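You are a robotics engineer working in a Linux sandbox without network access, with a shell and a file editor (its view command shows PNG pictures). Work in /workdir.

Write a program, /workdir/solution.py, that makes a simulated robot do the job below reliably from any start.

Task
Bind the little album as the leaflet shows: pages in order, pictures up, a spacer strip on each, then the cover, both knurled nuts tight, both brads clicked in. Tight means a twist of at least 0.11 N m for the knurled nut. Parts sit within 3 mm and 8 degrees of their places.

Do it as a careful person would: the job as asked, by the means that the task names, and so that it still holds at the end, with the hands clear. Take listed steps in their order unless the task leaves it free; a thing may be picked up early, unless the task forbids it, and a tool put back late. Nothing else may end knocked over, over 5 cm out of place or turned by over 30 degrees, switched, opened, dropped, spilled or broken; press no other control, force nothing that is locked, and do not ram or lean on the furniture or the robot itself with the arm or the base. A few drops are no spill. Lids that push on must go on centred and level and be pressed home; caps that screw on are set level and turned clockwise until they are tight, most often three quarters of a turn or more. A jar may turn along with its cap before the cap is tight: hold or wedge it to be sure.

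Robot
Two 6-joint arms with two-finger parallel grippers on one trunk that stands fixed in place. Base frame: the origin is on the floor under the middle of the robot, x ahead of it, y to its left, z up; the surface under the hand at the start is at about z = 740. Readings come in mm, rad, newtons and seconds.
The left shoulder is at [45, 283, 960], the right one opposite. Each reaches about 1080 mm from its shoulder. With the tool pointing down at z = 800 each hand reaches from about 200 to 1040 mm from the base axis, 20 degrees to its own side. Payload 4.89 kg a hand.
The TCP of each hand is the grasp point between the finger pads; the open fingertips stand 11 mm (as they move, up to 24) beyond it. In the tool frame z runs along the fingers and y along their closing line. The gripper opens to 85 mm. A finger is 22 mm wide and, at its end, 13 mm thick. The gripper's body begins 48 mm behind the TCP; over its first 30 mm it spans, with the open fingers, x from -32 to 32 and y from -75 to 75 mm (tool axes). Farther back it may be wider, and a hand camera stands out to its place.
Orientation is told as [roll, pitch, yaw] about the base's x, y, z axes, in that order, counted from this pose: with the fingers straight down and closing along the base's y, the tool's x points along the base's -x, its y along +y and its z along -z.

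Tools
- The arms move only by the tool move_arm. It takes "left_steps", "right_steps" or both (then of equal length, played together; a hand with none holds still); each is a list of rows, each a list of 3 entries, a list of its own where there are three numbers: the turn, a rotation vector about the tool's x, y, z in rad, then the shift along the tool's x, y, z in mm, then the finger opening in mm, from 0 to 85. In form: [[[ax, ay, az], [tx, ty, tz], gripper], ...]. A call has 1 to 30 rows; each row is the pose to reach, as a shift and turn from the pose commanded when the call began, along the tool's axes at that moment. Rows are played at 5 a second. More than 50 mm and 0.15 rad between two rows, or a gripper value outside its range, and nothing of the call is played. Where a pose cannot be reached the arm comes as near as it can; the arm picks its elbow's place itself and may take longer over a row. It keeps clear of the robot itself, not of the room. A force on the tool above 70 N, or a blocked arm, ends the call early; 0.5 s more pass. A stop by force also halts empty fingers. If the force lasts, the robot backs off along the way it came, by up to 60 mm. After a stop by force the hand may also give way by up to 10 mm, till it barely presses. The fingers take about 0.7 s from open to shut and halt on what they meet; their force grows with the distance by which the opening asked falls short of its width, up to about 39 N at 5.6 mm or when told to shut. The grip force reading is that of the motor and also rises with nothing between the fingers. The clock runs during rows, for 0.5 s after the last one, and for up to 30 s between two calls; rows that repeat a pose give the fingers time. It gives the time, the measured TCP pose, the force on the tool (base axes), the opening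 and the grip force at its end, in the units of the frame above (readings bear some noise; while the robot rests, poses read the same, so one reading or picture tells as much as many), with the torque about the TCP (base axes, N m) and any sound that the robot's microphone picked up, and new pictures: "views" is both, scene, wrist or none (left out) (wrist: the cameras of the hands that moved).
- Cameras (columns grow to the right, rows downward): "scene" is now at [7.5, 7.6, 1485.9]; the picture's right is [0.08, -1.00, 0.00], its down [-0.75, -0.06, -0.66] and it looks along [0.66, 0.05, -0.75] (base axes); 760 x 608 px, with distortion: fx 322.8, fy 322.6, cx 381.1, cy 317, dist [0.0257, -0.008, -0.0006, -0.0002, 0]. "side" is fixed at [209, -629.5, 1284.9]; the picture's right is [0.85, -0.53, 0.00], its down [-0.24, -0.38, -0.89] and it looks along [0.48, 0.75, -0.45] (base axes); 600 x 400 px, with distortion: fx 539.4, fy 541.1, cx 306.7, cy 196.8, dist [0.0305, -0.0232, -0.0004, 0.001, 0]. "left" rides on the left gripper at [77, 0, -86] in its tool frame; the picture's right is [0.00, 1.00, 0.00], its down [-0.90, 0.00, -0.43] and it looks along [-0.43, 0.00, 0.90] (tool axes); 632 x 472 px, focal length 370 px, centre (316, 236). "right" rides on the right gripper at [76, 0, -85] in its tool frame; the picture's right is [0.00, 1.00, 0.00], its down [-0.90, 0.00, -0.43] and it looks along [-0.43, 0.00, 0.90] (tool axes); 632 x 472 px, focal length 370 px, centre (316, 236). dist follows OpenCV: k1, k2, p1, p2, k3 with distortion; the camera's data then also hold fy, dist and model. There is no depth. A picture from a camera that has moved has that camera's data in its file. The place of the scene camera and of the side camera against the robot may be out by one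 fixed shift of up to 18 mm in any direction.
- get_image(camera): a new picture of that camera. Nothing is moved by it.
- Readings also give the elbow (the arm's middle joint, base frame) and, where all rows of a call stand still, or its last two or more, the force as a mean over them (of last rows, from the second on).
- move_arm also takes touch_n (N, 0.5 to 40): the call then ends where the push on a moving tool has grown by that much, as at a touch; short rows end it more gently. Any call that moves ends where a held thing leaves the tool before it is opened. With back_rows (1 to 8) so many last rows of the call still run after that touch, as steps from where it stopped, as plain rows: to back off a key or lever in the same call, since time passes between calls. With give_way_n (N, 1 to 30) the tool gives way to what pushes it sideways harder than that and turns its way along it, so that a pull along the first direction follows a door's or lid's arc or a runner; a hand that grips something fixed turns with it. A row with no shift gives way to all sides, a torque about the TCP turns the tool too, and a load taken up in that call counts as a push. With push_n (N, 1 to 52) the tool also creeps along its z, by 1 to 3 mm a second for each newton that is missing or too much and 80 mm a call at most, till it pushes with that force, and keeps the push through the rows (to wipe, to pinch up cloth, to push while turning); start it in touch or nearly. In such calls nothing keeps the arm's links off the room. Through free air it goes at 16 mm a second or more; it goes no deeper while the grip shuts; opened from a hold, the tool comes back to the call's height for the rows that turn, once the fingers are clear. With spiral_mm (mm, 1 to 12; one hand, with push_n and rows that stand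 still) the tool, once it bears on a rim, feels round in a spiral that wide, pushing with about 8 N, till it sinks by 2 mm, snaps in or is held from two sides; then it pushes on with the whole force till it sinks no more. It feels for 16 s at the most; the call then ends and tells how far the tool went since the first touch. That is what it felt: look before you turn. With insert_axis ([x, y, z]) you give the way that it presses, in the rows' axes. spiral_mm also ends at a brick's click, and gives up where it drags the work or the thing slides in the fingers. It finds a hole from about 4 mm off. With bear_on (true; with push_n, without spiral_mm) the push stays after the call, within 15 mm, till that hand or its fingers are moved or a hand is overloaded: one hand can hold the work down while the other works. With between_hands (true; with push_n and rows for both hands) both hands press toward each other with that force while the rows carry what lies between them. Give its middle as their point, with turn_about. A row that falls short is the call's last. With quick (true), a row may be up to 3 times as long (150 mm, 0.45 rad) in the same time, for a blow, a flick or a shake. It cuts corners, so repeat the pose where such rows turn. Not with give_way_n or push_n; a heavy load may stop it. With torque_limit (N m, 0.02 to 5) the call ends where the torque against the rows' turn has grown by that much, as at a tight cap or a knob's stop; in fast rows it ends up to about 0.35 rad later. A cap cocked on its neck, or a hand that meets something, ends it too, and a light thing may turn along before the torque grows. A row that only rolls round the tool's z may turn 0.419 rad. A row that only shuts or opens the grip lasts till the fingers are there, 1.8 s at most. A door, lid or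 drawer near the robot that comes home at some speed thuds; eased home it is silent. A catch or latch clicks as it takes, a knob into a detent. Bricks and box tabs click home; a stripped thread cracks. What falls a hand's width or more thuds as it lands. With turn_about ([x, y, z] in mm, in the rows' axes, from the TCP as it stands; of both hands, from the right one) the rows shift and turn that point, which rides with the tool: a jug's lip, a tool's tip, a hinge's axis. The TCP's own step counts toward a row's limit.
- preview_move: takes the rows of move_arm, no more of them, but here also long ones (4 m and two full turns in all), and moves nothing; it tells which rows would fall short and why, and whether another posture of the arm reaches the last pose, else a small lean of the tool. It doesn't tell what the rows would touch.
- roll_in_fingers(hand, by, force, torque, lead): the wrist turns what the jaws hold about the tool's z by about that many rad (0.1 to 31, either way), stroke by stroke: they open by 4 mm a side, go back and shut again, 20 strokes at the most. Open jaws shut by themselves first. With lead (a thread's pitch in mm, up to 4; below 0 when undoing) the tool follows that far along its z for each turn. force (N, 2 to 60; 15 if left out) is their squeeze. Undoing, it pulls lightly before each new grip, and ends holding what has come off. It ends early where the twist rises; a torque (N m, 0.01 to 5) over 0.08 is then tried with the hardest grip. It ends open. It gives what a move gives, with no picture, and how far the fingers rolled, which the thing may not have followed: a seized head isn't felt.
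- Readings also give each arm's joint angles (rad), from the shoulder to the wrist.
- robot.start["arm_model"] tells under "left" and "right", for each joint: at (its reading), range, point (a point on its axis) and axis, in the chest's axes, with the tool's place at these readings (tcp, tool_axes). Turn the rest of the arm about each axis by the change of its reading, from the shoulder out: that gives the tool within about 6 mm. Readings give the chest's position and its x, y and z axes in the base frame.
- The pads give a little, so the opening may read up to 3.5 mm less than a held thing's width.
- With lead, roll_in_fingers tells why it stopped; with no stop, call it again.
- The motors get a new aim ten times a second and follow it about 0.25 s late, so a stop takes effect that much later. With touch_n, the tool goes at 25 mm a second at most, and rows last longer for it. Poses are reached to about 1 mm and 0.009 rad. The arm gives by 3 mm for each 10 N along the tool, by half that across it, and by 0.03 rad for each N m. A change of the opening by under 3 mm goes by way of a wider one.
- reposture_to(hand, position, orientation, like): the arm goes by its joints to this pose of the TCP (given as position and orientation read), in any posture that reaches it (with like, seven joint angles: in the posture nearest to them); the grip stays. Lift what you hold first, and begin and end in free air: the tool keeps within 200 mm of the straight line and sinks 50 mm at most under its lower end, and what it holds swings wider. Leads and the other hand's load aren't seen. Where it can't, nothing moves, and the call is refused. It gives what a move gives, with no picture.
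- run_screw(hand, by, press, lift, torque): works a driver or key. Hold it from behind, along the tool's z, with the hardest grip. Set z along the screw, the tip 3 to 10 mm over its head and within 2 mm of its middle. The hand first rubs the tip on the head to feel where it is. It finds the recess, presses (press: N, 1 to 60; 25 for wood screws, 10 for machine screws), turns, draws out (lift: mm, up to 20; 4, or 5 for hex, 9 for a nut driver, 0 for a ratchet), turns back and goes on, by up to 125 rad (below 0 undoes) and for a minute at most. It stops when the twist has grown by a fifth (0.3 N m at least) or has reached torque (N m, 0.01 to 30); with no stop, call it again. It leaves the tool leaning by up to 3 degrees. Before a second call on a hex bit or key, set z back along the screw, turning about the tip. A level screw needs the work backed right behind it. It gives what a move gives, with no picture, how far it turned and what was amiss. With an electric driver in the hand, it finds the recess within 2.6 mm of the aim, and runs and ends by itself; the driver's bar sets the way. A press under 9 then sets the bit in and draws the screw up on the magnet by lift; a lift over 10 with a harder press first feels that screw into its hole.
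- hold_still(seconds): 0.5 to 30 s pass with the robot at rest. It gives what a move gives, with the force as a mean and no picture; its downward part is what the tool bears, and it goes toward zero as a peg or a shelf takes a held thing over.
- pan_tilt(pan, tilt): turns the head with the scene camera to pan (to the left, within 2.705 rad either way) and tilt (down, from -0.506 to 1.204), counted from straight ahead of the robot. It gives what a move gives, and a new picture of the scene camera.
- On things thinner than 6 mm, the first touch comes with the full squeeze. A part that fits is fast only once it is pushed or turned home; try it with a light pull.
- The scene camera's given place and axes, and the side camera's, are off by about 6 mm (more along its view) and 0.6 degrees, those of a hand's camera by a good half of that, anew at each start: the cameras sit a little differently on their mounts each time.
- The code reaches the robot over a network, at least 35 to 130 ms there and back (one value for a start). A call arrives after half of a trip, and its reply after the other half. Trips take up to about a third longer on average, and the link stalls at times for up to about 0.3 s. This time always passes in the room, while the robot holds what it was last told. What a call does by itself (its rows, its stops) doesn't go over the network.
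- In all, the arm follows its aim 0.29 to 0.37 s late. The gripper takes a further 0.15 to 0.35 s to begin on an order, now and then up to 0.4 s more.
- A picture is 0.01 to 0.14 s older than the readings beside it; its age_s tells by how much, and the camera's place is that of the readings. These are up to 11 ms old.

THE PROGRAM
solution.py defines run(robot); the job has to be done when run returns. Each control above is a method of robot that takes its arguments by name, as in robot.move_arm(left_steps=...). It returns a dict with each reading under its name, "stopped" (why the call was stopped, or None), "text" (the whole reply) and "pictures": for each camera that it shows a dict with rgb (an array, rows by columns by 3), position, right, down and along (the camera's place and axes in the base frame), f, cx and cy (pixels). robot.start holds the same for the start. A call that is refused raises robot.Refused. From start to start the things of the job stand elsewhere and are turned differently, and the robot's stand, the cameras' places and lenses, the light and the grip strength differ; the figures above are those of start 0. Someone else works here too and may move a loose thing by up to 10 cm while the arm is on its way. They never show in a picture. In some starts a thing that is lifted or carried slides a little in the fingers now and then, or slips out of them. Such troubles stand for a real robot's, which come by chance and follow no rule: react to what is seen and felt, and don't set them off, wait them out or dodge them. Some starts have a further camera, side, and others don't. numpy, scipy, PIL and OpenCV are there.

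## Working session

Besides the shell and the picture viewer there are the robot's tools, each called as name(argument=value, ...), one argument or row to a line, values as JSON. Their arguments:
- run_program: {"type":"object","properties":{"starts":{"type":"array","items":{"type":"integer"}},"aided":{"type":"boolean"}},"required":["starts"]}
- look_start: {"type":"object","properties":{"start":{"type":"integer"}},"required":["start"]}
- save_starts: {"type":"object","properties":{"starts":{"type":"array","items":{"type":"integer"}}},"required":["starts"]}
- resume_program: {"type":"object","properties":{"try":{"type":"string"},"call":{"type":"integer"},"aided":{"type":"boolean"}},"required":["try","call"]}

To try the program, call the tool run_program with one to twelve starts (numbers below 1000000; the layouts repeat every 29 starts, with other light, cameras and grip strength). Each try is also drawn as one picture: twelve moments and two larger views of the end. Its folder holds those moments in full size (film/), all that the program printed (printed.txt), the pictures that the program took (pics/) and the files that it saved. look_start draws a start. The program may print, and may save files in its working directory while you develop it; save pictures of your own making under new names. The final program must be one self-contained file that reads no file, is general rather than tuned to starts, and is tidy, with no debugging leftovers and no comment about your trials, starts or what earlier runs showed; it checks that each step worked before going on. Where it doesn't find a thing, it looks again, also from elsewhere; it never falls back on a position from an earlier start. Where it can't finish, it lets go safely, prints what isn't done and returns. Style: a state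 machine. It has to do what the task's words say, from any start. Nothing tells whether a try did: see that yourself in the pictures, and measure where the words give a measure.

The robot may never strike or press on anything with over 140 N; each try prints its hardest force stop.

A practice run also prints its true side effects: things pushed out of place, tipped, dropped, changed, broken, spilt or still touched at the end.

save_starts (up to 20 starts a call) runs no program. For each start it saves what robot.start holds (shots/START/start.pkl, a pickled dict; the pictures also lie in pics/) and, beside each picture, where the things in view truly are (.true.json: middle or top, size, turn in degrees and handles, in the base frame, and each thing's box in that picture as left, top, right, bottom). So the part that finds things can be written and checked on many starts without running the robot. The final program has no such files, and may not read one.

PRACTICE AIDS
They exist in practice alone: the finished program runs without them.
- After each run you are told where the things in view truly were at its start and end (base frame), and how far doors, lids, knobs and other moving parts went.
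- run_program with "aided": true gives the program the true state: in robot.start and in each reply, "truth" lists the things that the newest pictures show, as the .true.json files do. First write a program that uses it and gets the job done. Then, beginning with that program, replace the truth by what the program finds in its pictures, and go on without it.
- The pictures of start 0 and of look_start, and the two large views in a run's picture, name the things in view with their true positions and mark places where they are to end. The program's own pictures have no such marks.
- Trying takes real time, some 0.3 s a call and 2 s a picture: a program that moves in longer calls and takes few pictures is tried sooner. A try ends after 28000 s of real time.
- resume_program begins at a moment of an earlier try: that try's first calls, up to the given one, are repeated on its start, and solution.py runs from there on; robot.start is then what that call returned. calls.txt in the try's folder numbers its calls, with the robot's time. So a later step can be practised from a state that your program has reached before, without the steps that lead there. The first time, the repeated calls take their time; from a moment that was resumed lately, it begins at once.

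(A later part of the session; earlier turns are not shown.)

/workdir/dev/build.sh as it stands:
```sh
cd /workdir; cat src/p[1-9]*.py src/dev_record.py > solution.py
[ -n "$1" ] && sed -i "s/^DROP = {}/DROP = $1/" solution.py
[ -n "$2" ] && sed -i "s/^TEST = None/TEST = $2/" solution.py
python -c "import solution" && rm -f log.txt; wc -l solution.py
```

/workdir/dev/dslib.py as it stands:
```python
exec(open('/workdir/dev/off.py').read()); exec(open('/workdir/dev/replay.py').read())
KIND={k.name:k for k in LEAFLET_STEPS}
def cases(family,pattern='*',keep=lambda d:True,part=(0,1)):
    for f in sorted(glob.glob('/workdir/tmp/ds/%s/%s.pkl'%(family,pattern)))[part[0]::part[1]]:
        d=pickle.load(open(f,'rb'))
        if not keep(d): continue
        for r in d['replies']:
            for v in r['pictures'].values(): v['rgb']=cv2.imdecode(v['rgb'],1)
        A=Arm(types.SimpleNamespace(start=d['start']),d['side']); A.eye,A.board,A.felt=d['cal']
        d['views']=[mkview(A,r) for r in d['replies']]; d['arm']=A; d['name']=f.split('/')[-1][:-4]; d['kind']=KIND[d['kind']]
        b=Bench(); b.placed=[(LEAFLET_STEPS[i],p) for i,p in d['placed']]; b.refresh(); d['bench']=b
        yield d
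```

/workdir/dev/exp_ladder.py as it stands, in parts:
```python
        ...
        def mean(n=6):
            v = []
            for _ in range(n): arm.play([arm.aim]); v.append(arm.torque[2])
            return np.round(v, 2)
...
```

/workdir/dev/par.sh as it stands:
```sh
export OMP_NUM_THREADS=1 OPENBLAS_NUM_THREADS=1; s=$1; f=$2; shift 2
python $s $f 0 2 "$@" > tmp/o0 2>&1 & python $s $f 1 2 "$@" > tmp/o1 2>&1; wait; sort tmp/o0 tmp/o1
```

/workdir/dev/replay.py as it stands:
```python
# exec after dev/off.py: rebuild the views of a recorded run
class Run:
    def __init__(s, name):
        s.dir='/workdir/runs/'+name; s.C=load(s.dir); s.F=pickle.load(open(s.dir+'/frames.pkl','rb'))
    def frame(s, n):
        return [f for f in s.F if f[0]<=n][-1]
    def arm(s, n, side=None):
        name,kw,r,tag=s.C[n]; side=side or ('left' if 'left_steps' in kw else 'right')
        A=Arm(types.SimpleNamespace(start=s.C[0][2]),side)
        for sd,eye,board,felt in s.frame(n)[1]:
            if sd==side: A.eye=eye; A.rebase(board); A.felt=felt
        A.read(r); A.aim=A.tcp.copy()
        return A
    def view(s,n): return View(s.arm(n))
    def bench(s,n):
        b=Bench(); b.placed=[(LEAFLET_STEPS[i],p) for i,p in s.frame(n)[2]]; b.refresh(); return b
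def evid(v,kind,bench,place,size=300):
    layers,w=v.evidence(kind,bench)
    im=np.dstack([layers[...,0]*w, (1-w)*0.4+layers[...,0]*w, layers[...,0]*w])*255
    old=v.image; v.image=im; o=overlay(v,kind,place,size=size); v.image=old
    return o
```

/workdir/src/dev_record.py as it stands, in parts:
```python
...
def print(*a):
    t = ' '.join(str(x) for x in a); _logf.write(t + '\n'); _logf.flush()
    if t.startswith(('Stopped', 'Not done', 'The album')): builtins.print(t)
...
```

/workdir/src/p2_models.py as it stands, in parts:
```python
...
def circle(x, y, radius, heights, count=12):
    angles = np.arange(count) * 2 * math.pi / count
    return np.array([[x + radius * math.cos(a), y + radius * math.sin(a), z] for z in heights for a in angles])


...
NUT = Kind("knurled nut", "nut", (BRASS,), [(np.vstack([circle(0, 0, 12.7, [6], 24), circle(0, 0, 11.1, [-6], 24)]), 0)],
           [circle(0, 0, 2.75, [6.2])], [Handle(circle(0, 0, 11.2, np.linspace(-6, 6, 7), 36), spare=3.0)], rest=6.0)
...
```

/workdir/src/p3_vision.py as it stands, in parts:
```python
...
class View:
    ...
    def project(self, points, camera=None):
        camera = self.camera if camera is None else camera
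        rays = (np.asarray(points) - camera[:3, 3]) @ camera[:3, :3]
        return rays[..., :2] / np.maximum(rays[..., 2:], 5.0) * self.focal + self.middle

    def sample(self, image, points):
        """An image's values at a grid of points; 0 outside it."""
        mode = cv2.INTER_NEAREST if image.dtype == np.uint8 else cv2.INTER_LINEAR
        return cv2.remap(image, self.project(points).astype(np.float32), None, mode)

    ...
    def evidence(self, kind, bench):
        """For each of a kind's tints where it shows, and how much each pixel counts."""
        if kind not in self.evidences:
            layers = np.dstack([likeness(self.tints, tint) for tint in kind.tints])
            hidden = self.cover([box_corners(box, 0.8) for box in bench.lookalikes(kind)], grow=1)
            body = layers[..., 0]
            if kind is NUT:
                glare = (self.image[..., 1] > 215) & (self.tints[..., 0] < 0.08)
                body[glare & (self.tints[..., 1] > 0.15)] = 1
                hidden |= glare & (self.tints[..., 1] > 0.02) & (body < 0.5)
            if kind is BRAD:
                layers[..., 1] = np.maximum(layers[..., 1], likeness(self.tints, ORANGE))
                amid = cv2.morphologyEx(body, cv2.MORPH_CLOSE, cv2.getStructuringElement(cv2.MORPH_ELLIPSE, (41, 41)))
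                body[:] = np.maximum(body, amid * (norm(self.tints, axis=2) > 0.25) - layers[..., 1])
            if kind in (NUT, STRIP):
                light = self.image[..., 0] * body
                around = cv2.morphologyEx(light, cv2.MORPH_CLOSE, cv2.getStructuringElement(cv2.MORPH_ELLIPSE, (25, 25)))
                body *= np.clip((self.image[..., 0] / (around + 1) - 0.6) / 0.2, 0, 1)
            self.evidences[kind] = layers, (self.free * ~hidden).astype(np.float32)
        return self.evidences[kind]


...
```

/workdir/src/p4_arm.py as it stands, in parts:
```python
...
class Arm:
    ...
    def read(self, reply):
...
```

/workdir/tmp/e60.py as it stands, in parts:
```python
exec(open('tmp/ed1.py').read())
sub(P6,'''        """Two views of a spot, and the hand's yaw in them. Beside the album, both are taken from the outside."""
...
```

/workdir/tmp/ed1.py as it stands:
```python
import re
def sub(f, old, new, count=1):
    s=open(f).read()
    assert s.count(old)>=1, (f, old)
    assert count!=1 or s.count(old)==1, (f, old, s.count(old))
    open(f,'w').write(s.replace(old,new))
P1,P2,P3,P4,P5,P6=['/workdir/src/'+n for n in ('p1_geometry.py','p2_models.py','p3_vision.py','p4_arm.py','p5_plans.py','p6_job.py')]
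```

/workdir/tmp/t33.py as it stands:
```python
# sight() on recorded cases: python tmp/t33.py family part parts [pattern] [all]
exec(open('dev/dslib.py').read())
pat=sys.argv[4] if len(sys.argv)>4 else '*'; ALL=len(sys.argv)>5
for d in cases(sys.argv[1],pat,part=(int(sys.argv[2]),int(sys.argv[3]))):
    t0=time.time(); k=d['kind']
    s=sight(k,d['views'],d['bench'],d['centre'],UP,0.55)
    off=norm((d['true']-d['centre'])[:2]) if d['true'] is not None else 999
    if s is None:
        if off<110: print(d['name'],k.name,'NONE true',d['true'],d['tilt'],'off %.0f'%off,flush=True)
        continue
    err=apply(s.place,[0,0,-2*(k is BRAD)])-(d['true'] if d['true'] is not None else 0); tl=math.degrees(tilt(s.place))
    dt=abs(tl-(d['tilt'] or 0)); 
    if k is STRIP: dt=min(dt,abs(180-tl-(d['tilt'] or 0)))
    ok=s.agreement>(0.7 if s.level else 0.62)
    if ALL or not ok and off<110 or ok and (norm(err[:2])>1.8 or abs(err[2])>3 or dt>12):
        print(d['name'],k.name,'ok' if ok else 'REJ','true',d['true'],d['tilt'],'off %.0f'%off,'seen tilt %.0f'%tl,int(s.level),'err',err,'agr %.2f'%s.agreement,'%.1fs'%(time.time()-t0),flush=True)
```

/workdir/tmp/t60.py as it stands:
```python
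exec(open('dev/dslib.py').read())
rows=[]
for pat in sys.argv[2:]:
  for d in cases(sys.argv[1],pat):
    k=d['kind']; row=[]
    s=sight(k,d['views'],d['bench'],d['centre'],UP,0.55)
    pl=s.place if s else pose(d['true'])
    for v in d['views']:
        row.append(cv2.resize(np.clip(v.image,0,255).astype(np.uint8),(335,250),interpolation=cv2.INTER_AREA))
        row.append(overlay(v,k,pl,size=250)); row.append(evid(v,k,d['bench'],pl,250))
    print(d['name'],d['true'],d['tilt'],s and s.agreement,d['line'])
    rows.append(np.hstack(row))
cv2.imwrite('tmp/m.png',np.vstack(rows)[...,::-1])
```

View /workdir/tmp/m.png

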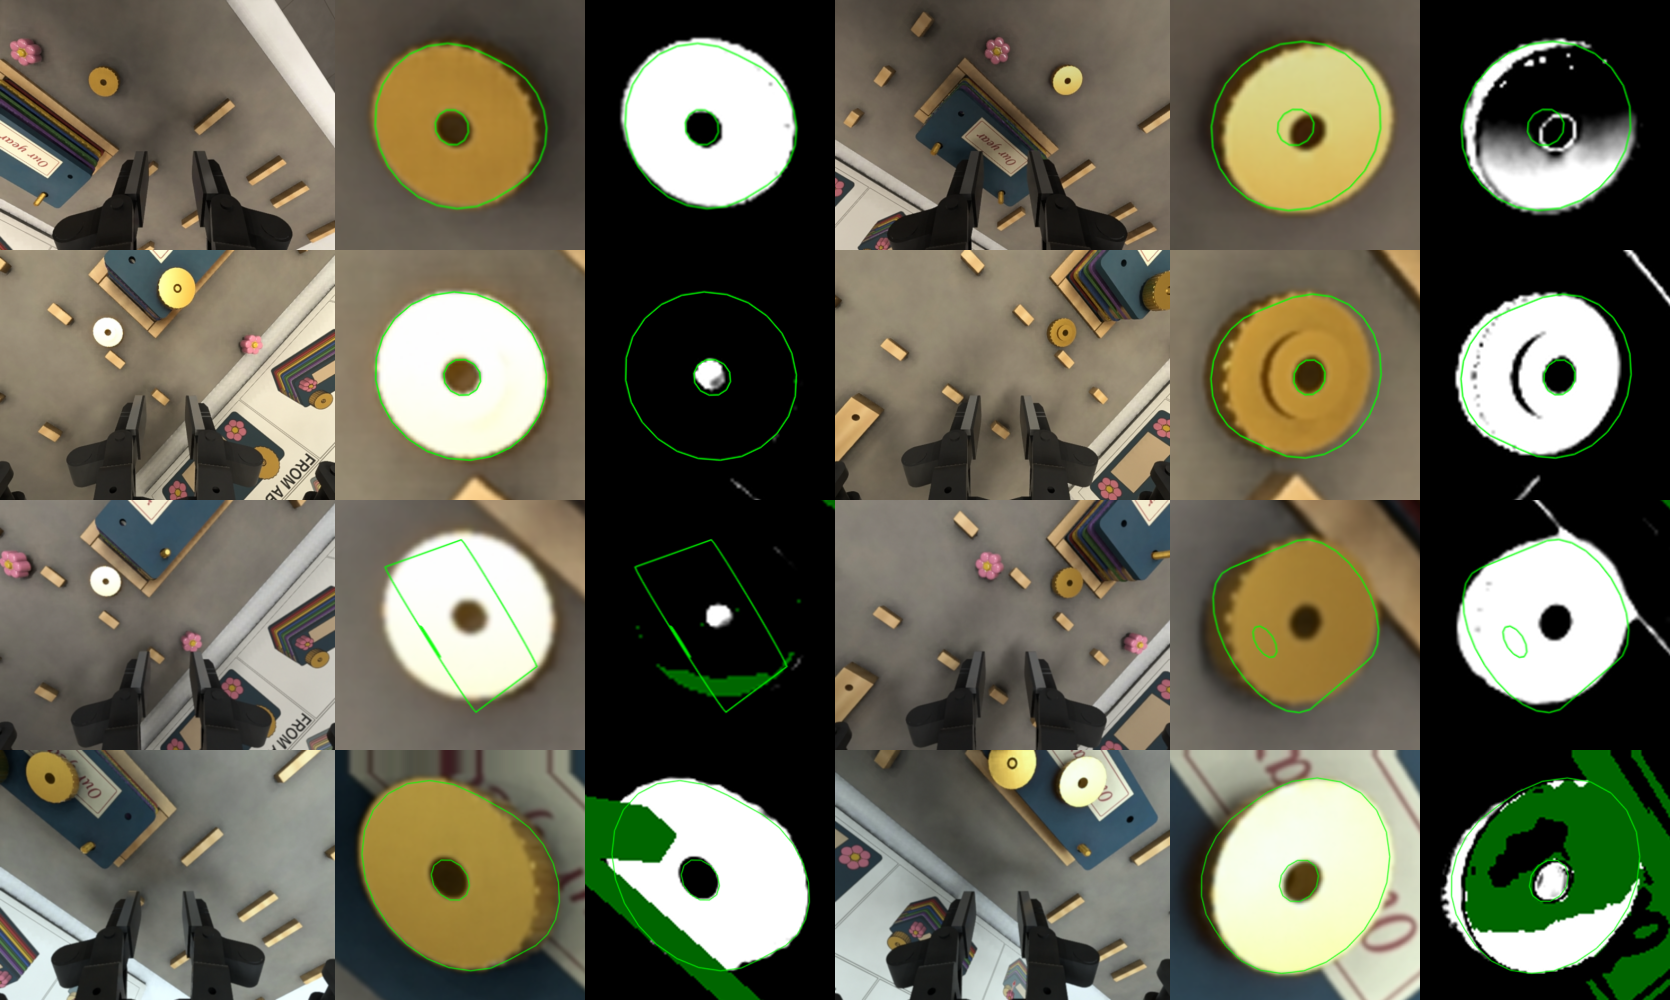

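```bash
cd /workdir; cat > tmp/t61.py <<'EOF'
exec(open('dev/dslib.py').read())
# colour of the nut's top face in all views
out=[]
for d in cases('nut','*',keep=lambda d:d['true'] is not None and d['tilt'] in (0,180)):
    for v in d['views']:
        pts=np.array([circle(*d['true'][:2],r,[d['true'][2]+(6 if d['tilt']==0 else 3)],16) for r in (5.5,7,8.5)])
        uv=v.project(pts)
        if uv.min()<5 or uv[...,0].max()>625 or uv[...,1].max()>465 or not v.sample(np.uint8(v.free),pts).all(): continue
        rgb=v.sample(v.image,pts).reshape(-1,3); t=v.sample(v.tints,pts).reshape(-1,2)
        l,w=v.evidence(NUT,d['bench']); e=v.sample(l[...,0]*w,pts).mean(); ww=v.sample(w,pts).mean()
        k=np.argsort(rgb[:,2])[-5]
        med=np.median(v.image[v.free],axis=0)
        if e<0.93 and (rgb[k,1]>150): print(d['name'],'rgb',rgb[k].round(),'tint',t[k],'felt',d['arm'].felt,'med',med.round(),'ev %.2f w %.2f'%(e,ww),'max',v.image.max(axis=(0,1)).round())
EOF
python tmp/t61.py
```

```text
021_start31_0473 rgb [249. 255. 202.] tint [-0.07  0.11] felt [0.05 0.12] med [166. 149. 121.] ev 0.74 w 0.74 max [255. 255. 240.]
021_start31_0483 rgb [231. 241. 191.] tint [-0.09  0.11] felt [0.05 0.12] med [154. 138. 112.] ev 0.74 w 0.74 max [238. 243. 223.]
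021_start31_0493 rgb [254. 254. 202.] tint [-0.05  0.1 ] felt [0.05 0.12] med [177. 160. 128.] ev 0.75 w 0.75 max [255. 255. 249.]
021_start35_0491 rgb [198. 166.  72.] tint [0.17 0.7 ] felt [0.  0.1] med [103. 102.  91.] ev 0.89 w 1.00 max [255. 255. 255.]
021_start35_0519 rgb [213. 179.  77.] tint [0.17 0.71] felt [0.  0.1] med [110. 109.  97.] ev 0.89 w 1.00 max [255. 255. 255.]
021_start35_0633 rgb [185. 155.  67.] tint [0.17 0.71] felt [0.  0.1] med [102. 102.  90.] ev 0.47 w 0.48 max [216. 218. 207.]
021_start35_0724 rgb [197. 165.  72.] tint [0.17 0.69] felt [0.  0.1] med [103. 103.  92.] ev 0.56 w 0.57 max [250. 244. 229.]
021_start35_0906 rgb [184. 154.  67.] tint [0.17 0.7 ] felt [0.  0.1] med [98. 98. 87.] ev 0.49 w 0.51 max [207. 207. 197.]
021_start35_0996 rgb [199. 167.  73.] tint [0.17 0.69] felt [0.  0.1] med [103. 103.  92.] ev 0.55 w 0.55 max [249. 245. 229.]
021_start35_1087 rgb [201. 168.  72.] tint [0.17 0.72] felt [0.  0.1] med [109. 108.  96.] ev 0.48 w 0.51 max [226. 230. 218.]
021_start35_1177 rgb [185. 156.  66.] tint [0.17 0.73] felt [0.  0.1] med [102. 101.  90.] ev 0.48 w 0.50 max [213. 215. 203.]
021_start35_1267 rgb [178. 150.  66.] tint [0.17 0.69] felt [0.  0.1] med [94. 94. 83.] ev 0.50 w 0.50 max [232. 224. 210.]
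021_start35_1356 rgb [188. 157.  68.] tint [0.17 0.7 ] felt [0.  0.1] med [98. 98. 87.] ev 0.55 w 0.56 max [245. 236. 220.]
021_start35_1359 rgb [193. 162.  70.] tint [0.17 0.7 ] felt [0.  0.1] med [98. 98. 87.] ev 0.55 w 0.55 max [242. 235. 217.]
021_start35_1448 rgb [185. 155.  73.] tint [0.17 0.63] felt [0.  0.1] med [104. 104.  93.] ev 0.59 w 0.60 max [251. 247. 232.]
024_start29_0051 rgb [244. 200.  88.] tint [0.14 0.67] felt [0.05 0.13] med [110. 104.  90.] ev 0.89 w 1.00 max [251. 212. 192.]
024_start30_0051 rgb [254. 205.  97.] tint [0.11 0.59] felt [0.1  0.13] med [120. 109.  95.] ev 0.93 w 1.00 max [255. 222. 209.]
024_start30_0054 rgb [235. 180.  81.] tint [0.16 0.65] felt [0.1  0.13] med [126. 114.  96.] ev 0.93 w 1.00 max [255. 255. 254.]
025_start49_0334 rgb [229. 207. 117.] tint [0.01 0.45] felt [0.09 0.11] med [128. 119. 106.] ev 0.89 w 1.00 max [237. 222. 218.]
025_start49_0334 rgb [221. 199. 113.] tint [0.01 0.45] felt [0.09 0.11] med [192. 181. 171.] ev 0.92 w 1.00 max [229. 218. 214.]
025_start85_0313 rgb [217. 210. 136.] tint [-0.07  0.29] felt [0.1  0.14] med [108.  96.  82.] ev 0.38 w 1.00 max [227. 217. 205.]
025_start85_0315 rgb [232. 208. 115.] tint [0.01 0.44] felt [0.1  0.14] med [116. 105.  91.] ev 0.89 w 1.00 max [235. 217. 196.]
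026_start71_0396 rgb [236. 211. 111.] tint [0.02 0.45] felt [0.09 0.18] med [188. 172. 120.] ev 0.90 w 1.00 max [239. 225. 212.]
026_start71_0416 rgb [255. 255. 255.] tint [-0.09 -0.18] felt [0.09 0.18] med [148. 135. 112.] ev 0.00 w 1.00 max [255. 255. 255.]
026_start71_0429 rgb [223. 176.  73.] tint [0.14 0.67] felt [0.09 0.18] med [137. 124. 102.] ev 0.82 w 1.00 max [254. 247. 225.]
026_start71_0446 rgb [221. 173.  70.] tint [0.15 0.7 ] felt [0.09 0.18] med [110.  99.  84.] ev 0.92 w 1.00 max [255. 241. 206.]
026_start78_0366 rgb [255. 255. 212.] tint [-0.05  0.1 ] felt [0.05 0.08] med [93. 87. 83.] ev 0.72 w 0.72 max [255. 255. 231.]
026_start78_0368 rgb [255. 255. 255.] tint [-0.05 -0.08] felt [0.05 0.08] med [121. 115. 105.] ev 0.00 w 1.00 max [255. 255. 255.]
026_start86_0324 rgb [238. 255. 235.] tint [-0.05  0.02] felt [-0.02  0.06] med [117. 118. 114.] ev 0.50 w 0.59 max [251. 255. 255.]
026_start86_0393 rgb [250. 255. 238.] tint [-0.    0.01] felt [-0.02  0.06] med [113. 111. 106.] ev 0.11 w 0.31 max [252. 255. 252.]
```

```bash
cd /workdir; cat > tmp/e61.py <<'EOF'
exec(open('tmp/ed1.py').read())
sub(P3,'''                glare = (self.image[..., 1] > 215) & (self.tints[..., 0] < 0.08)
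                body[glare & (self.tints[..., 1] > 0.15)] = 1
                hidden |= glare & (self.tints[..., 1] > 0.02) & (body < 0.5)
''','''                green = self.image[..., 1]
                glare = (green > np.clip(0.92 * green.max(), 195, 215)) & (self.tints[..., 0] < 0.08)
                body[glare & (self.tints[..., 1] > 0.15)] = 1
                hidden |= glare & (body < 0.5) & ((self.tints[..., 1] > 0.02) | (green > 0.97 * green.max()))
''')
EOF
python tmp/e61.py; python tmp/t60.py nut 025_start85_0313 026_start71_0416 026_start78_0368 026_start86_0393; (time sh dev/par.sh tmp/t33.py nut '*') 2>&1 | grep -v 021_start35 | tail -60
```

```text
025_start85_0313 [-89.15   9.61   6.  ] 0 0.840193510055542  * seen knurled nut at [-87.93  10.28   3.47] yaw -0.00 tilt 0.24 level False agr 0.44

026_start71_0416 [  3.97 -91.07   6.  ] 180 0.8811596035957336  * seen knurled nut None

026_start78_0368 [  0.61 -80.14   5.9 ] 0 0.9707241058349609  * seen knurled nut at [  0.47 -81.22  11.29] yaw -0.00 tilt 1.48 level False agr 0.04

026_start86_0393 [-2.1  -2.13 53.1 ] 0 0.8450316190719604  * seen knurled nut at [-1.55 -1.48 52.3 ] yaw 0.00 tilt 0.00 level True agr 0.62

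021_start43_0454 knurled nut ok true [70.35 52.6   5.9 ] 0 off 5 seen tilt 13 0 err [-0.45 -0.17  1.77] agr 0.93 1.2s
022_start42_0026 knurled nut ok true [-66.67 -59.81   5.8 ] 0 off 3 seen tilt 14 0 err [-0.23  0.65  1.6 ] agr 0.95 1.0s
026_start71_0406 knurled nut NONE true [  3.97 -91.07   6.  ] 180 off 93
026_start72_0408 knurled nut ok true [86.19 59.47  5.8 ] 0 off 43 seen tilt 22 0 err [1.41 0.34 1.14] agr 0.94 1.1s

real	1m51.663s
user	3m31.039s
sys	0m1.048s
```

View /workdir/tmp/m.png

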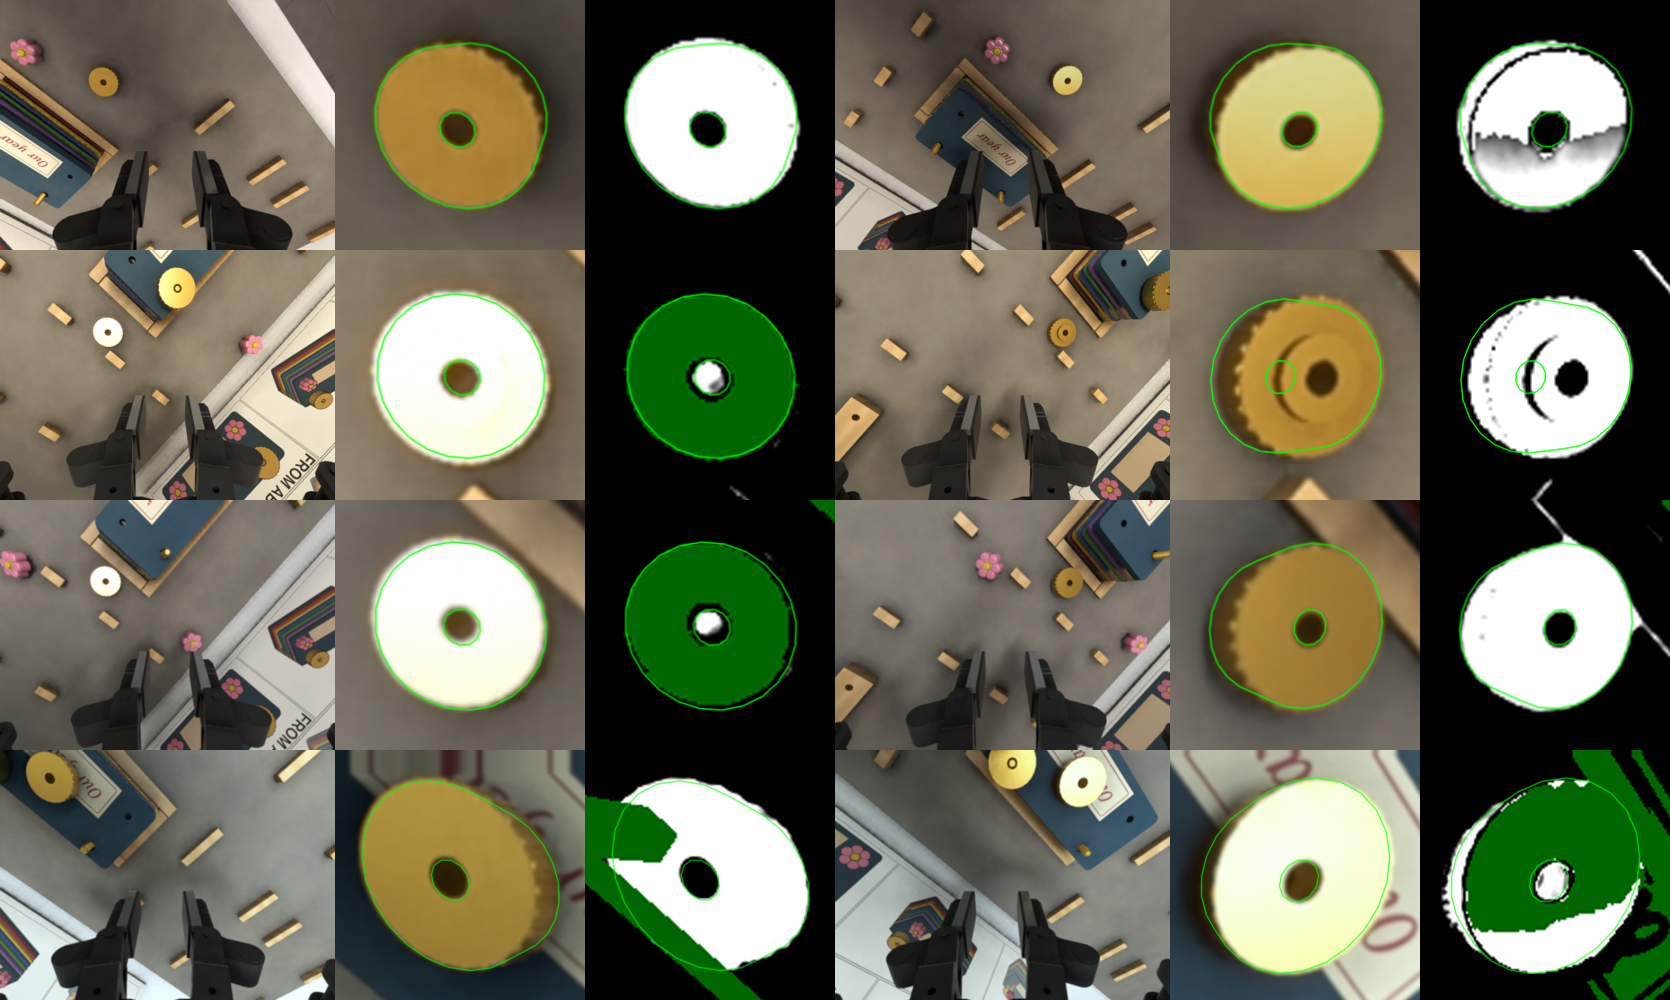

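```bash
cd /workdir; sed -n '/#426 /,/#485 /p' runs/026_start71/log.txt | cut -c1-200
```

```text
   #426 t1020 r n13 g28 {'views': 'wrist'} [775.1, 39.9, 853.1] [0.295, -0.002, 0.004] w 27.8 0.1 F [0.1, -0.2, 0.3] Tz -0.02 
   #427 t1022 r n4 g28 {'views': 'wrist'} [775.6, -63.1, 821.1] [0.3, -0.003, 0.003] w 27.8 0.0 F [-0.4, 0.1, -0.4] Tz 0.02 
 * seen knurled nut at [  3.06 -91.38   6.  ] yaw -0.76 tilt 3.14 level True agr 0.85
PLAN knurled nut #428
 * plan right at [  12.34 -106.68   25.21] ang [-1.03  0.64  0.39] w 22.3 open 34.3 cost 6.7 -> ASIDE [   0.   -150.     13.09] yaw 2.88 tilt 1.64
PICK knurled nut #428
   #428 t1027 r n11 g34 {'views': 'wrist'} [746.0, -1.4, 814.8] [0.0, 0.754, -1.025] w 33.9 0.0 F [0.2, -0.2, -0.7] Tz -0.01 
 * before [3.41 4.53 0.  ] 0.000 0.032
FIND knurled nut #429
   #429 t1031 r n16 g28 {'views': 'wrist'} [724.6, 52.6, 850.3] [0.21, -0.215, 0.778] w 28.1 0.0 F [0.6, 0.4, -0.3] Tz -0.01 
   #430 t1033 r n4 g28 {'views': 'wrist'} [804.9, -19.4, 829.1] [0.211, -0.215, 0.776] w 28.1 0.1 F [0.8, -0.4, -0.4] Tz 0.02 
 * seen knurled nut at [  3.17 -91.67   6.  ] yaw -0.01 tilt 3.14 level True agr 0.83
PLAN knurled nut #431
 * plan right at [  3.24 -82.81  26.95] ang [ 1.56 -0.4   0.  ] w 22.4 open 34.4 cost 3.7 -> ASIDE [   0.   -150.     20.02] yaw -0.77 tilt 1.99
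PICK knurled nut #431
   #431 t1038 r n11 g34 {'views': 'wrist'} [736.4, 23.6, 812.4] [-0.003, 0.398, 1.56] w 34.7 0.0 F [-0.3, 0.2, -0.6] Tz 0.0 
 * before [0.53 0.58 0.  ] 0.000 0.959
   #432 t1039 r n2 g34  [735.7, 21.4, 812.5] [-0.004, 0.398, 1.559] w 34.7 0.1 F [-0.2, 0.2, -0.1] Tz -0.02 
   #433 t1043 r n13 g34 {'touch_n': 3} [736.6, 20.7, 775.7] [-0.004, 0.396, 1.56] w 35.0 0.0 F [0.2, -1.8, 2.8] Tz 0.01 
   #434 t1044 r n2 g34  [736.7, 21.2, 775.7] [0.002, 0.401, 1.567] w 35.0 0.6 F [-0.3, -6.7, 1.7] Tz 0.01 
   #435 t1045 r n2 g34  [736.3, 21.2, 775.7] [0.002, 0.398, 1.564] w 35.0 0.1 F [0.9, -4.8, 2.0] Tz -0.06 
   #436 t1046 r n2 g34  [736.5, 21.6, 775.7] [0.002, 0.396, 1.566] w 35.0 0.1 F [-0.6, -7.9, 1.4] Tz -0.02 
   #437 t1048 r n1 g0  [737.0, 23.4, 776.7] [-0.005, 0.401, 1.559] w 22.7 41.3 F [1.2, -2.8, 2.6] Tz -0.07 
SET_ASIDE knurled nut #438
   #438 t1049 r n3 g0  [735.7, 24.8, 817.4] [0.004, 0.405, 1.565] w 22.7 40.7 F [-0.2, 0.3, -1.2] Tz -0.01 
   #439 t1053 r n13 g0  [722.3, -57.1, 799.6] [0.002, -0.749, 0.801] w 22.7 41.0 F [-0.1, -0.3, -0.2] Tz 0.02 
   #440 t1054 r n5 g0 {'touch_n': 2.5} [721.6, -56.8, 785.0] [0.0, -0.749, 0.801] w 22.7 41.0 F [-0.4, 0.0, 0.0] Tz -0.03 
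   #441 t1056 r n1 g31  [721.6, -56.8, 785.0] [0.0, -0.749, 0.801] w 30.3 0.1 F [-0.4, 1.1, -0.2] Tz -0.02 
FIND knurled nut #442
   #442 t1057 r n1 g31  [722.6, -56.9, 796.0] [0.002, -0.747, 0.801] w 30.3 0.1 F [0.9, -0.9, 0.2] Tz 0.02 
   #443 t1061 r n16 g28 {'views': 'wrist'} [799.2, -36.9, 836.4] [-0.002, 0.002, -0.796] w 28.1 0.1 F [-0.9, -0.6, 0.0] Tz 0.01 
   #444 t1063 r n4 g28 {'views': 'wrist'} [721.0, -112.0, 835.6] [0.0, 0.002, -0.796] w 28.1 0.0 F [0.3, 0.2, -0.1] Tz 0.01 
 * seen knurled nut at [   7.92 -143.67    6.  ] yaw 3.14 tilt 3.14 level True agr 0.89
PLAN knurled nut #445
 * plan right at [  20.57 -156.32   25.21] ang [-0.79  0.53  0.53] w 22.3 open 34.3 cost 6.5 -> ASIDE [   0.   -150.     14.28] yaw -1.59 tilt 1.64
PICK knurled nut #445
   #445 t1068 r n7 g34 {'views': 'wrist'} [753.1, -52.8, 802.6] [0.004, 0.747, -0.785] w 33.9 0.0 F [0.6, -0.7, 0.2] Tz 0.02 
 * before [6.27 8.46 0.  ] 0.000 0.041
FIND knurled nut #446
   #446 t1071 r n10 g28 {'views': 'wrist'} [780.8, 15.6, 839.5] [0.002, 0.0, 0.002] w 27.9 0.0 F [-0.5, -0.7, -0.7] Tz 0.03 
   #447 t1073 r n4 g28 {'views': 'wrist'} [781.2, -93.7, 835.9] [0.002, 0.0, 0.002] w 27.9 0.0 F [-0.2, -0.3, 0.9] Tz -0.02 
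 * seen knurled nut at [   7.49 -144.16    6.  ] yaw 3.14 tilt 3.14 level True agr 0.90
PLAN knurled nut #448
 * plan right at [  -9.8  -148.79   25.21] ang [ 0.26  0.19 -0.72] w 22.3 open 34.3 cost 6.5 -> ASIDE [   0.   -150.     13.09] yaw -0.26 tilt 1.64
PICK knurled nut #448
   #448 t1080 r n7 g34 {'views': 'wrist'} [724.2, -44.1, 802.6] [-0.002, -0.751, 0.267] w 34.1 0.0 F [-0.8, -0.4, -1.2] Tz -0.01 
 * before [-1.34 -0.06  0.  ] 0.000 0.753
   #449 t1081 r n2 g34  [723.6, -43.3, 802.2] [-0.002, -0.751, 0.267] w 34.1 0.0 F [0.6, 0.7, 0.2] Tz 0.01 
   #450 t1084 r n10 g34 {'touch_n': 3} [723.3, -43.4, 773.7] [-0.002, -0.749, 0.267] w 34.1 0.1 F [1.1, -0.2, -0.1] Tz -0.02 
   #451 t1085 r n2 g34  [723.1, -43.4, 774.0] [-0.002, -0.751, 0.258] w 34.1 0.1 F [0.5, 0.4, -0.4] Tz 0.0 
   #452 t1086 r n1 g0  [722.8, -43.5, 774.1] [-0.002, -0.749, 0.258] w 0.0 30.8 F [-0.1, -0.7, -0.4] Tz 0.01 
   #453 t1088 r n1 g30  [722.8, -43.5, 774.1] [-0.002, -0.749, 0.258] w 30.1 0.0 F [0.8, 1.1, 0.7] Tz 0.02 
FIND knurled nut #454
   #454 t1089 r n2 g30  [722.8, -43.5, 796.3] [-0.002, -0.749, 0.258] w 30.1 0.0 F [0.7, 0.6, -0.5] Tz -0.02 
   #455 t1092 r n8 g28 {'views': 'wrist'} [730.1, 27.5, 839.2] [0.002, 0.002, 0.803] w 27.9 0.0 F [0.3, -0.3, -0.7] Tz 0.01 
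   #456 t1093 r n4 g28 {'views': 'wrist'} [808.3, -50.5, 837.1] [0.004, 0.002, 0.801] w 27.9 0.1 F [-0.6, -0.1, 0.0] Tz -0.05 
 * seen knurled nut at [  17.32 -140.76    6.  ] yaw 3.14 tilt 3.14 level True agr 0.88
PLAN knurled nut #457
 * plan right at [   4.67 -153.41   25.21] ang [ 0.79  0.53 -0.53] w 22.3 open 34.3 cost 6.5 -> ASIDE [   0.   -150.     13.09] yaw 2.63 tilt 1.64
PICK knurled nut #457
   #457 t1100 r n7 g34 {'views': 'wrist'} [736.9, -48.1, 801.9] [0.002, -0.749, 0.784] w 34.8 0.0 F [-0.3, -0.3, 0.6] Tz 0.01 
 * before [-0.88 -0.5   0.  ] 0.000 0.747
   #458 t1103 r n10 g34 {'touch_n': 3} [736.9, -47.3, 773.3] [0.002, -0.749, 0.786] w 34.8 0.0 F [0.0, -0.1, 1.8] Tz 0.01 
   #459 t1104 r n2 g34  [736.8, -48.2, 773.6] [0.002, -0.749, 0.786] w 34.8 0.1 F [-0.9, 1.6, 0.3] Tz -0.01 
   #460 t1105 r n2 g34  [738.1, -48.4, 774.4] [0.004, -0.749, 0.784] w 34.8 0.1 F [-0.3, 0.3, -0.7] Tz -0.01 
   #461 t1107 r n1 g0  [738.1, -48.4, 774.6] [0.004, -0.749, 0.784] w 21.0 41.1 F [-0.7, -0.2, 1.4] Tz 0.01 
SET_ASIDE knurled nut #462
   #462 t1108 r n2 g0  [738.1, -49.4, 796.9] [0.003, -0.747, 0.784] w 21.0 40.1 F [0.5, -0.5, 0.3] Tz 0.0 
   #463 t1112 r n16 g0  [728.8, -27.0, 796.5] [-0.003, 0.751, 1.847] w 21.0 40.9 F [0.5, -0.4, 0.4] Tz -0.01 
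   #464 t1114 r n5 g0 {'touch_n': 2.5} [728.0, -27.0, 780.7] [-0.003, 0.751, 1.847] w 21.0 41.2 F [1.0, 0.5, -0.3] Tz 0.01 
   #465 t1115 r n1 g29  [728.0, -27.0, 780.7] [-0.003, 0.751, 1.847] w 29.0 0.0 F [0.0, -0.7, 0.3] Tz 0.0 
FIND knurled nut #466
   #466 t1116 r n2 g29  [728.2, -27.0, 802.3] [-0.005, 0.749, 1.847] w 29.0 0.0 F [0.7, 0.3, 0.0] Tz -0.02 
   #467 t1122 r n23 g28 {'views': 'wrist'} [800.7, -34.8, 835.2] [0.004, -0.002, -0.799] w 28.5 0.1 F [0.7, 0.0, -0.5] Tz -0.05 
   #468 t1124 r n4 g28 {'views': 'wrist'} [723.0, -111.5, 835.9] [0.004, -0.002, -0.799] w 28.5 0.0 F [0.2, 0.8, 0.1] Tz -0.03 
 * seen knurled nut at [   1.39 -148.76    9.8 ] yaw 0.35 tilt 1.46 level False agr 0.72
PLAN knurled nut #469
 * plan right at [   6.11 -162.31   25.2 ] ang [-1.23  0.71  0.25] w 22.4 open 34.4 cost 3.7 -> ASIDE [   0.   -150.      9.75] yaw 1.30 tilt 0.00
PICK knurled nut #469
   #469 t1127 r n8 g34 {'views': 'wrist'} [738.5, -57.2, 806.4] [0.005, 0.751, -1.229] w 34.5 0.1 F [0.5, 0.3, 0.5] Tz 0.01 
 * before [-0.54  1.1   0.  ] 0.000 0.550
   #470 t1131 r n12 g34 {'touch_n': 3} [738.5, -57.0, 773.9] [0.005, 0.751, -1.229] w 34.5 0.1 F [-0.5, 0.1, 0.2] Tz 0.02 
   #471 t1132 r n1 g0  [738.4, -57.0, 774.0] [0.003, 0.751, -1.229] w 21.2 40.5 F [-0.1, -0.9, 0.6] Tz -0.03 
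SET_ASIDE knurled nut #472
   #472 t1133 r n2 g0  [738.3, -56.1, 799.3] [0.005, 0.751, -1.229] w 21.2 41.0 F [-0.6, 1.3, -0.4] Tz -0.02 
   #473 t1137 r n15 g0  [718.9, -40.9, 789.9] [0.003, -0.716, -0.278] w 21.2 40.8 F [0.4, -0.2, -0.9] Tz -0.02 
   #474 t1139 r n5 g0 {'touch_n': 2.5} [719.4, -41.0, 775.0] [0.005, -0.716, -0.278] w 21.2 40.7 F [1.0, -0.1, -0.4] Tz 0.01 
   #475 t1141 r n1 g29  [719.3, -41.0, 775.0] [0.005, -0.716, -0.278] w 29.4 0.0 F [-0.1, 0.0, -0.4] Tz -0.03 
FIND knurled nut #476
   #476 t1142 r n2 g29  [719.0, -41.0, 797.2] [0.003, -0.716, -0.278] w 29.6 0.2 F [0.0, -0.3, -0.6] Tz 0.04 
   #477 t1144 r n7 g28 {'views': 'wrist'} [772.5, 10.0, 835.9] [0.002, 0.0, -0.001] w 28.4 0.1 F [0.4, -0.7, 0.3] Tz 0.01 
   #478 t1146 r n4 g28 {'views': 'wrist'} [773.9, -99.7, 835.4] [0.004, 0.0, -0.001] w 28.4 0.0 F [-0.1, 0.3, 0.6] Tz -0.03 
 * seen knurled nut at [  -2.52 -148.87    6.  ] yaw -0.01 tilt 0.00 level True agr 0.97
PLAN knurled nut #479
 * plan right at [  -2.52 -148.87   27.11] ang [-0.01  0.    0.  ] w 22.4 open 34.4 cost 0.3 -> seat [20. 36. 52.] yaw 0.00 tilt 0.00
PICK knurled nut #479
   #479 t1151 r n3 g34 {'views': 'wrist'} [729.6, -44.0, 803.2] [0.002, -0.002, -0.001] w 34.4 0.1 F [-0.7, 0.1, -0.4] Tz 0.04 
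 * before [0.76 0.24 0.  ] 0.000 0.987
   #480 t1152 r n2 g34  [729.7, -43.8, 804.0] [0.002, 0.0, -0.011] w 34.4 0.1 F [-0.9, 0.7, -0.4] Tz 0.02 
   #481 t1155 r n10 g34 {'touch_n': 3} [730.0, -43.3, 775.2] [0.002, 0.0, -0.011] w 34.4 0.0 F [-0.1, 0.5, 0.7] Tz -0.03 
   #482 t1156 r n2 g34  [731.2, -44.4, 776.4] [0.002, 0.0, -0.011] w 34.4 0.0 F [0.2, -0.3, 0.1] Tz 0.03 
   #483 t1157 r n2 g34  [730.0, -43.4, 776.4] [0.002, 0.0, -0.002] w 34.4 0.0 F [-0.6, -0.3, 0.0] Tz -0.02 
   #484 t1159 r n1 g14  [730.0, -43.4, 776.5] [0.002, 0.0, -0.002] w 23.0 40.5 F [-0.5, 0.2, 0.0] Tz 0.0 
CARRY knurled nut #485
   #485 t1160 r n3 g14  [730.0, -44.4, 817.7] [0.002, 0.0, -0.002] w 23.0 40.3 F [-0.1, 0.1, -0.1] Tz -0.02 
```

```bash
cd /workdir; grep -l "Traceback\|Refused\|refused" runs/02*/log.txt; sh dev/build.sh "{'page':0.3,'strip':0.3,'nut':0.5,'brad':0.5}"
```

```text
1833 solution.py
```

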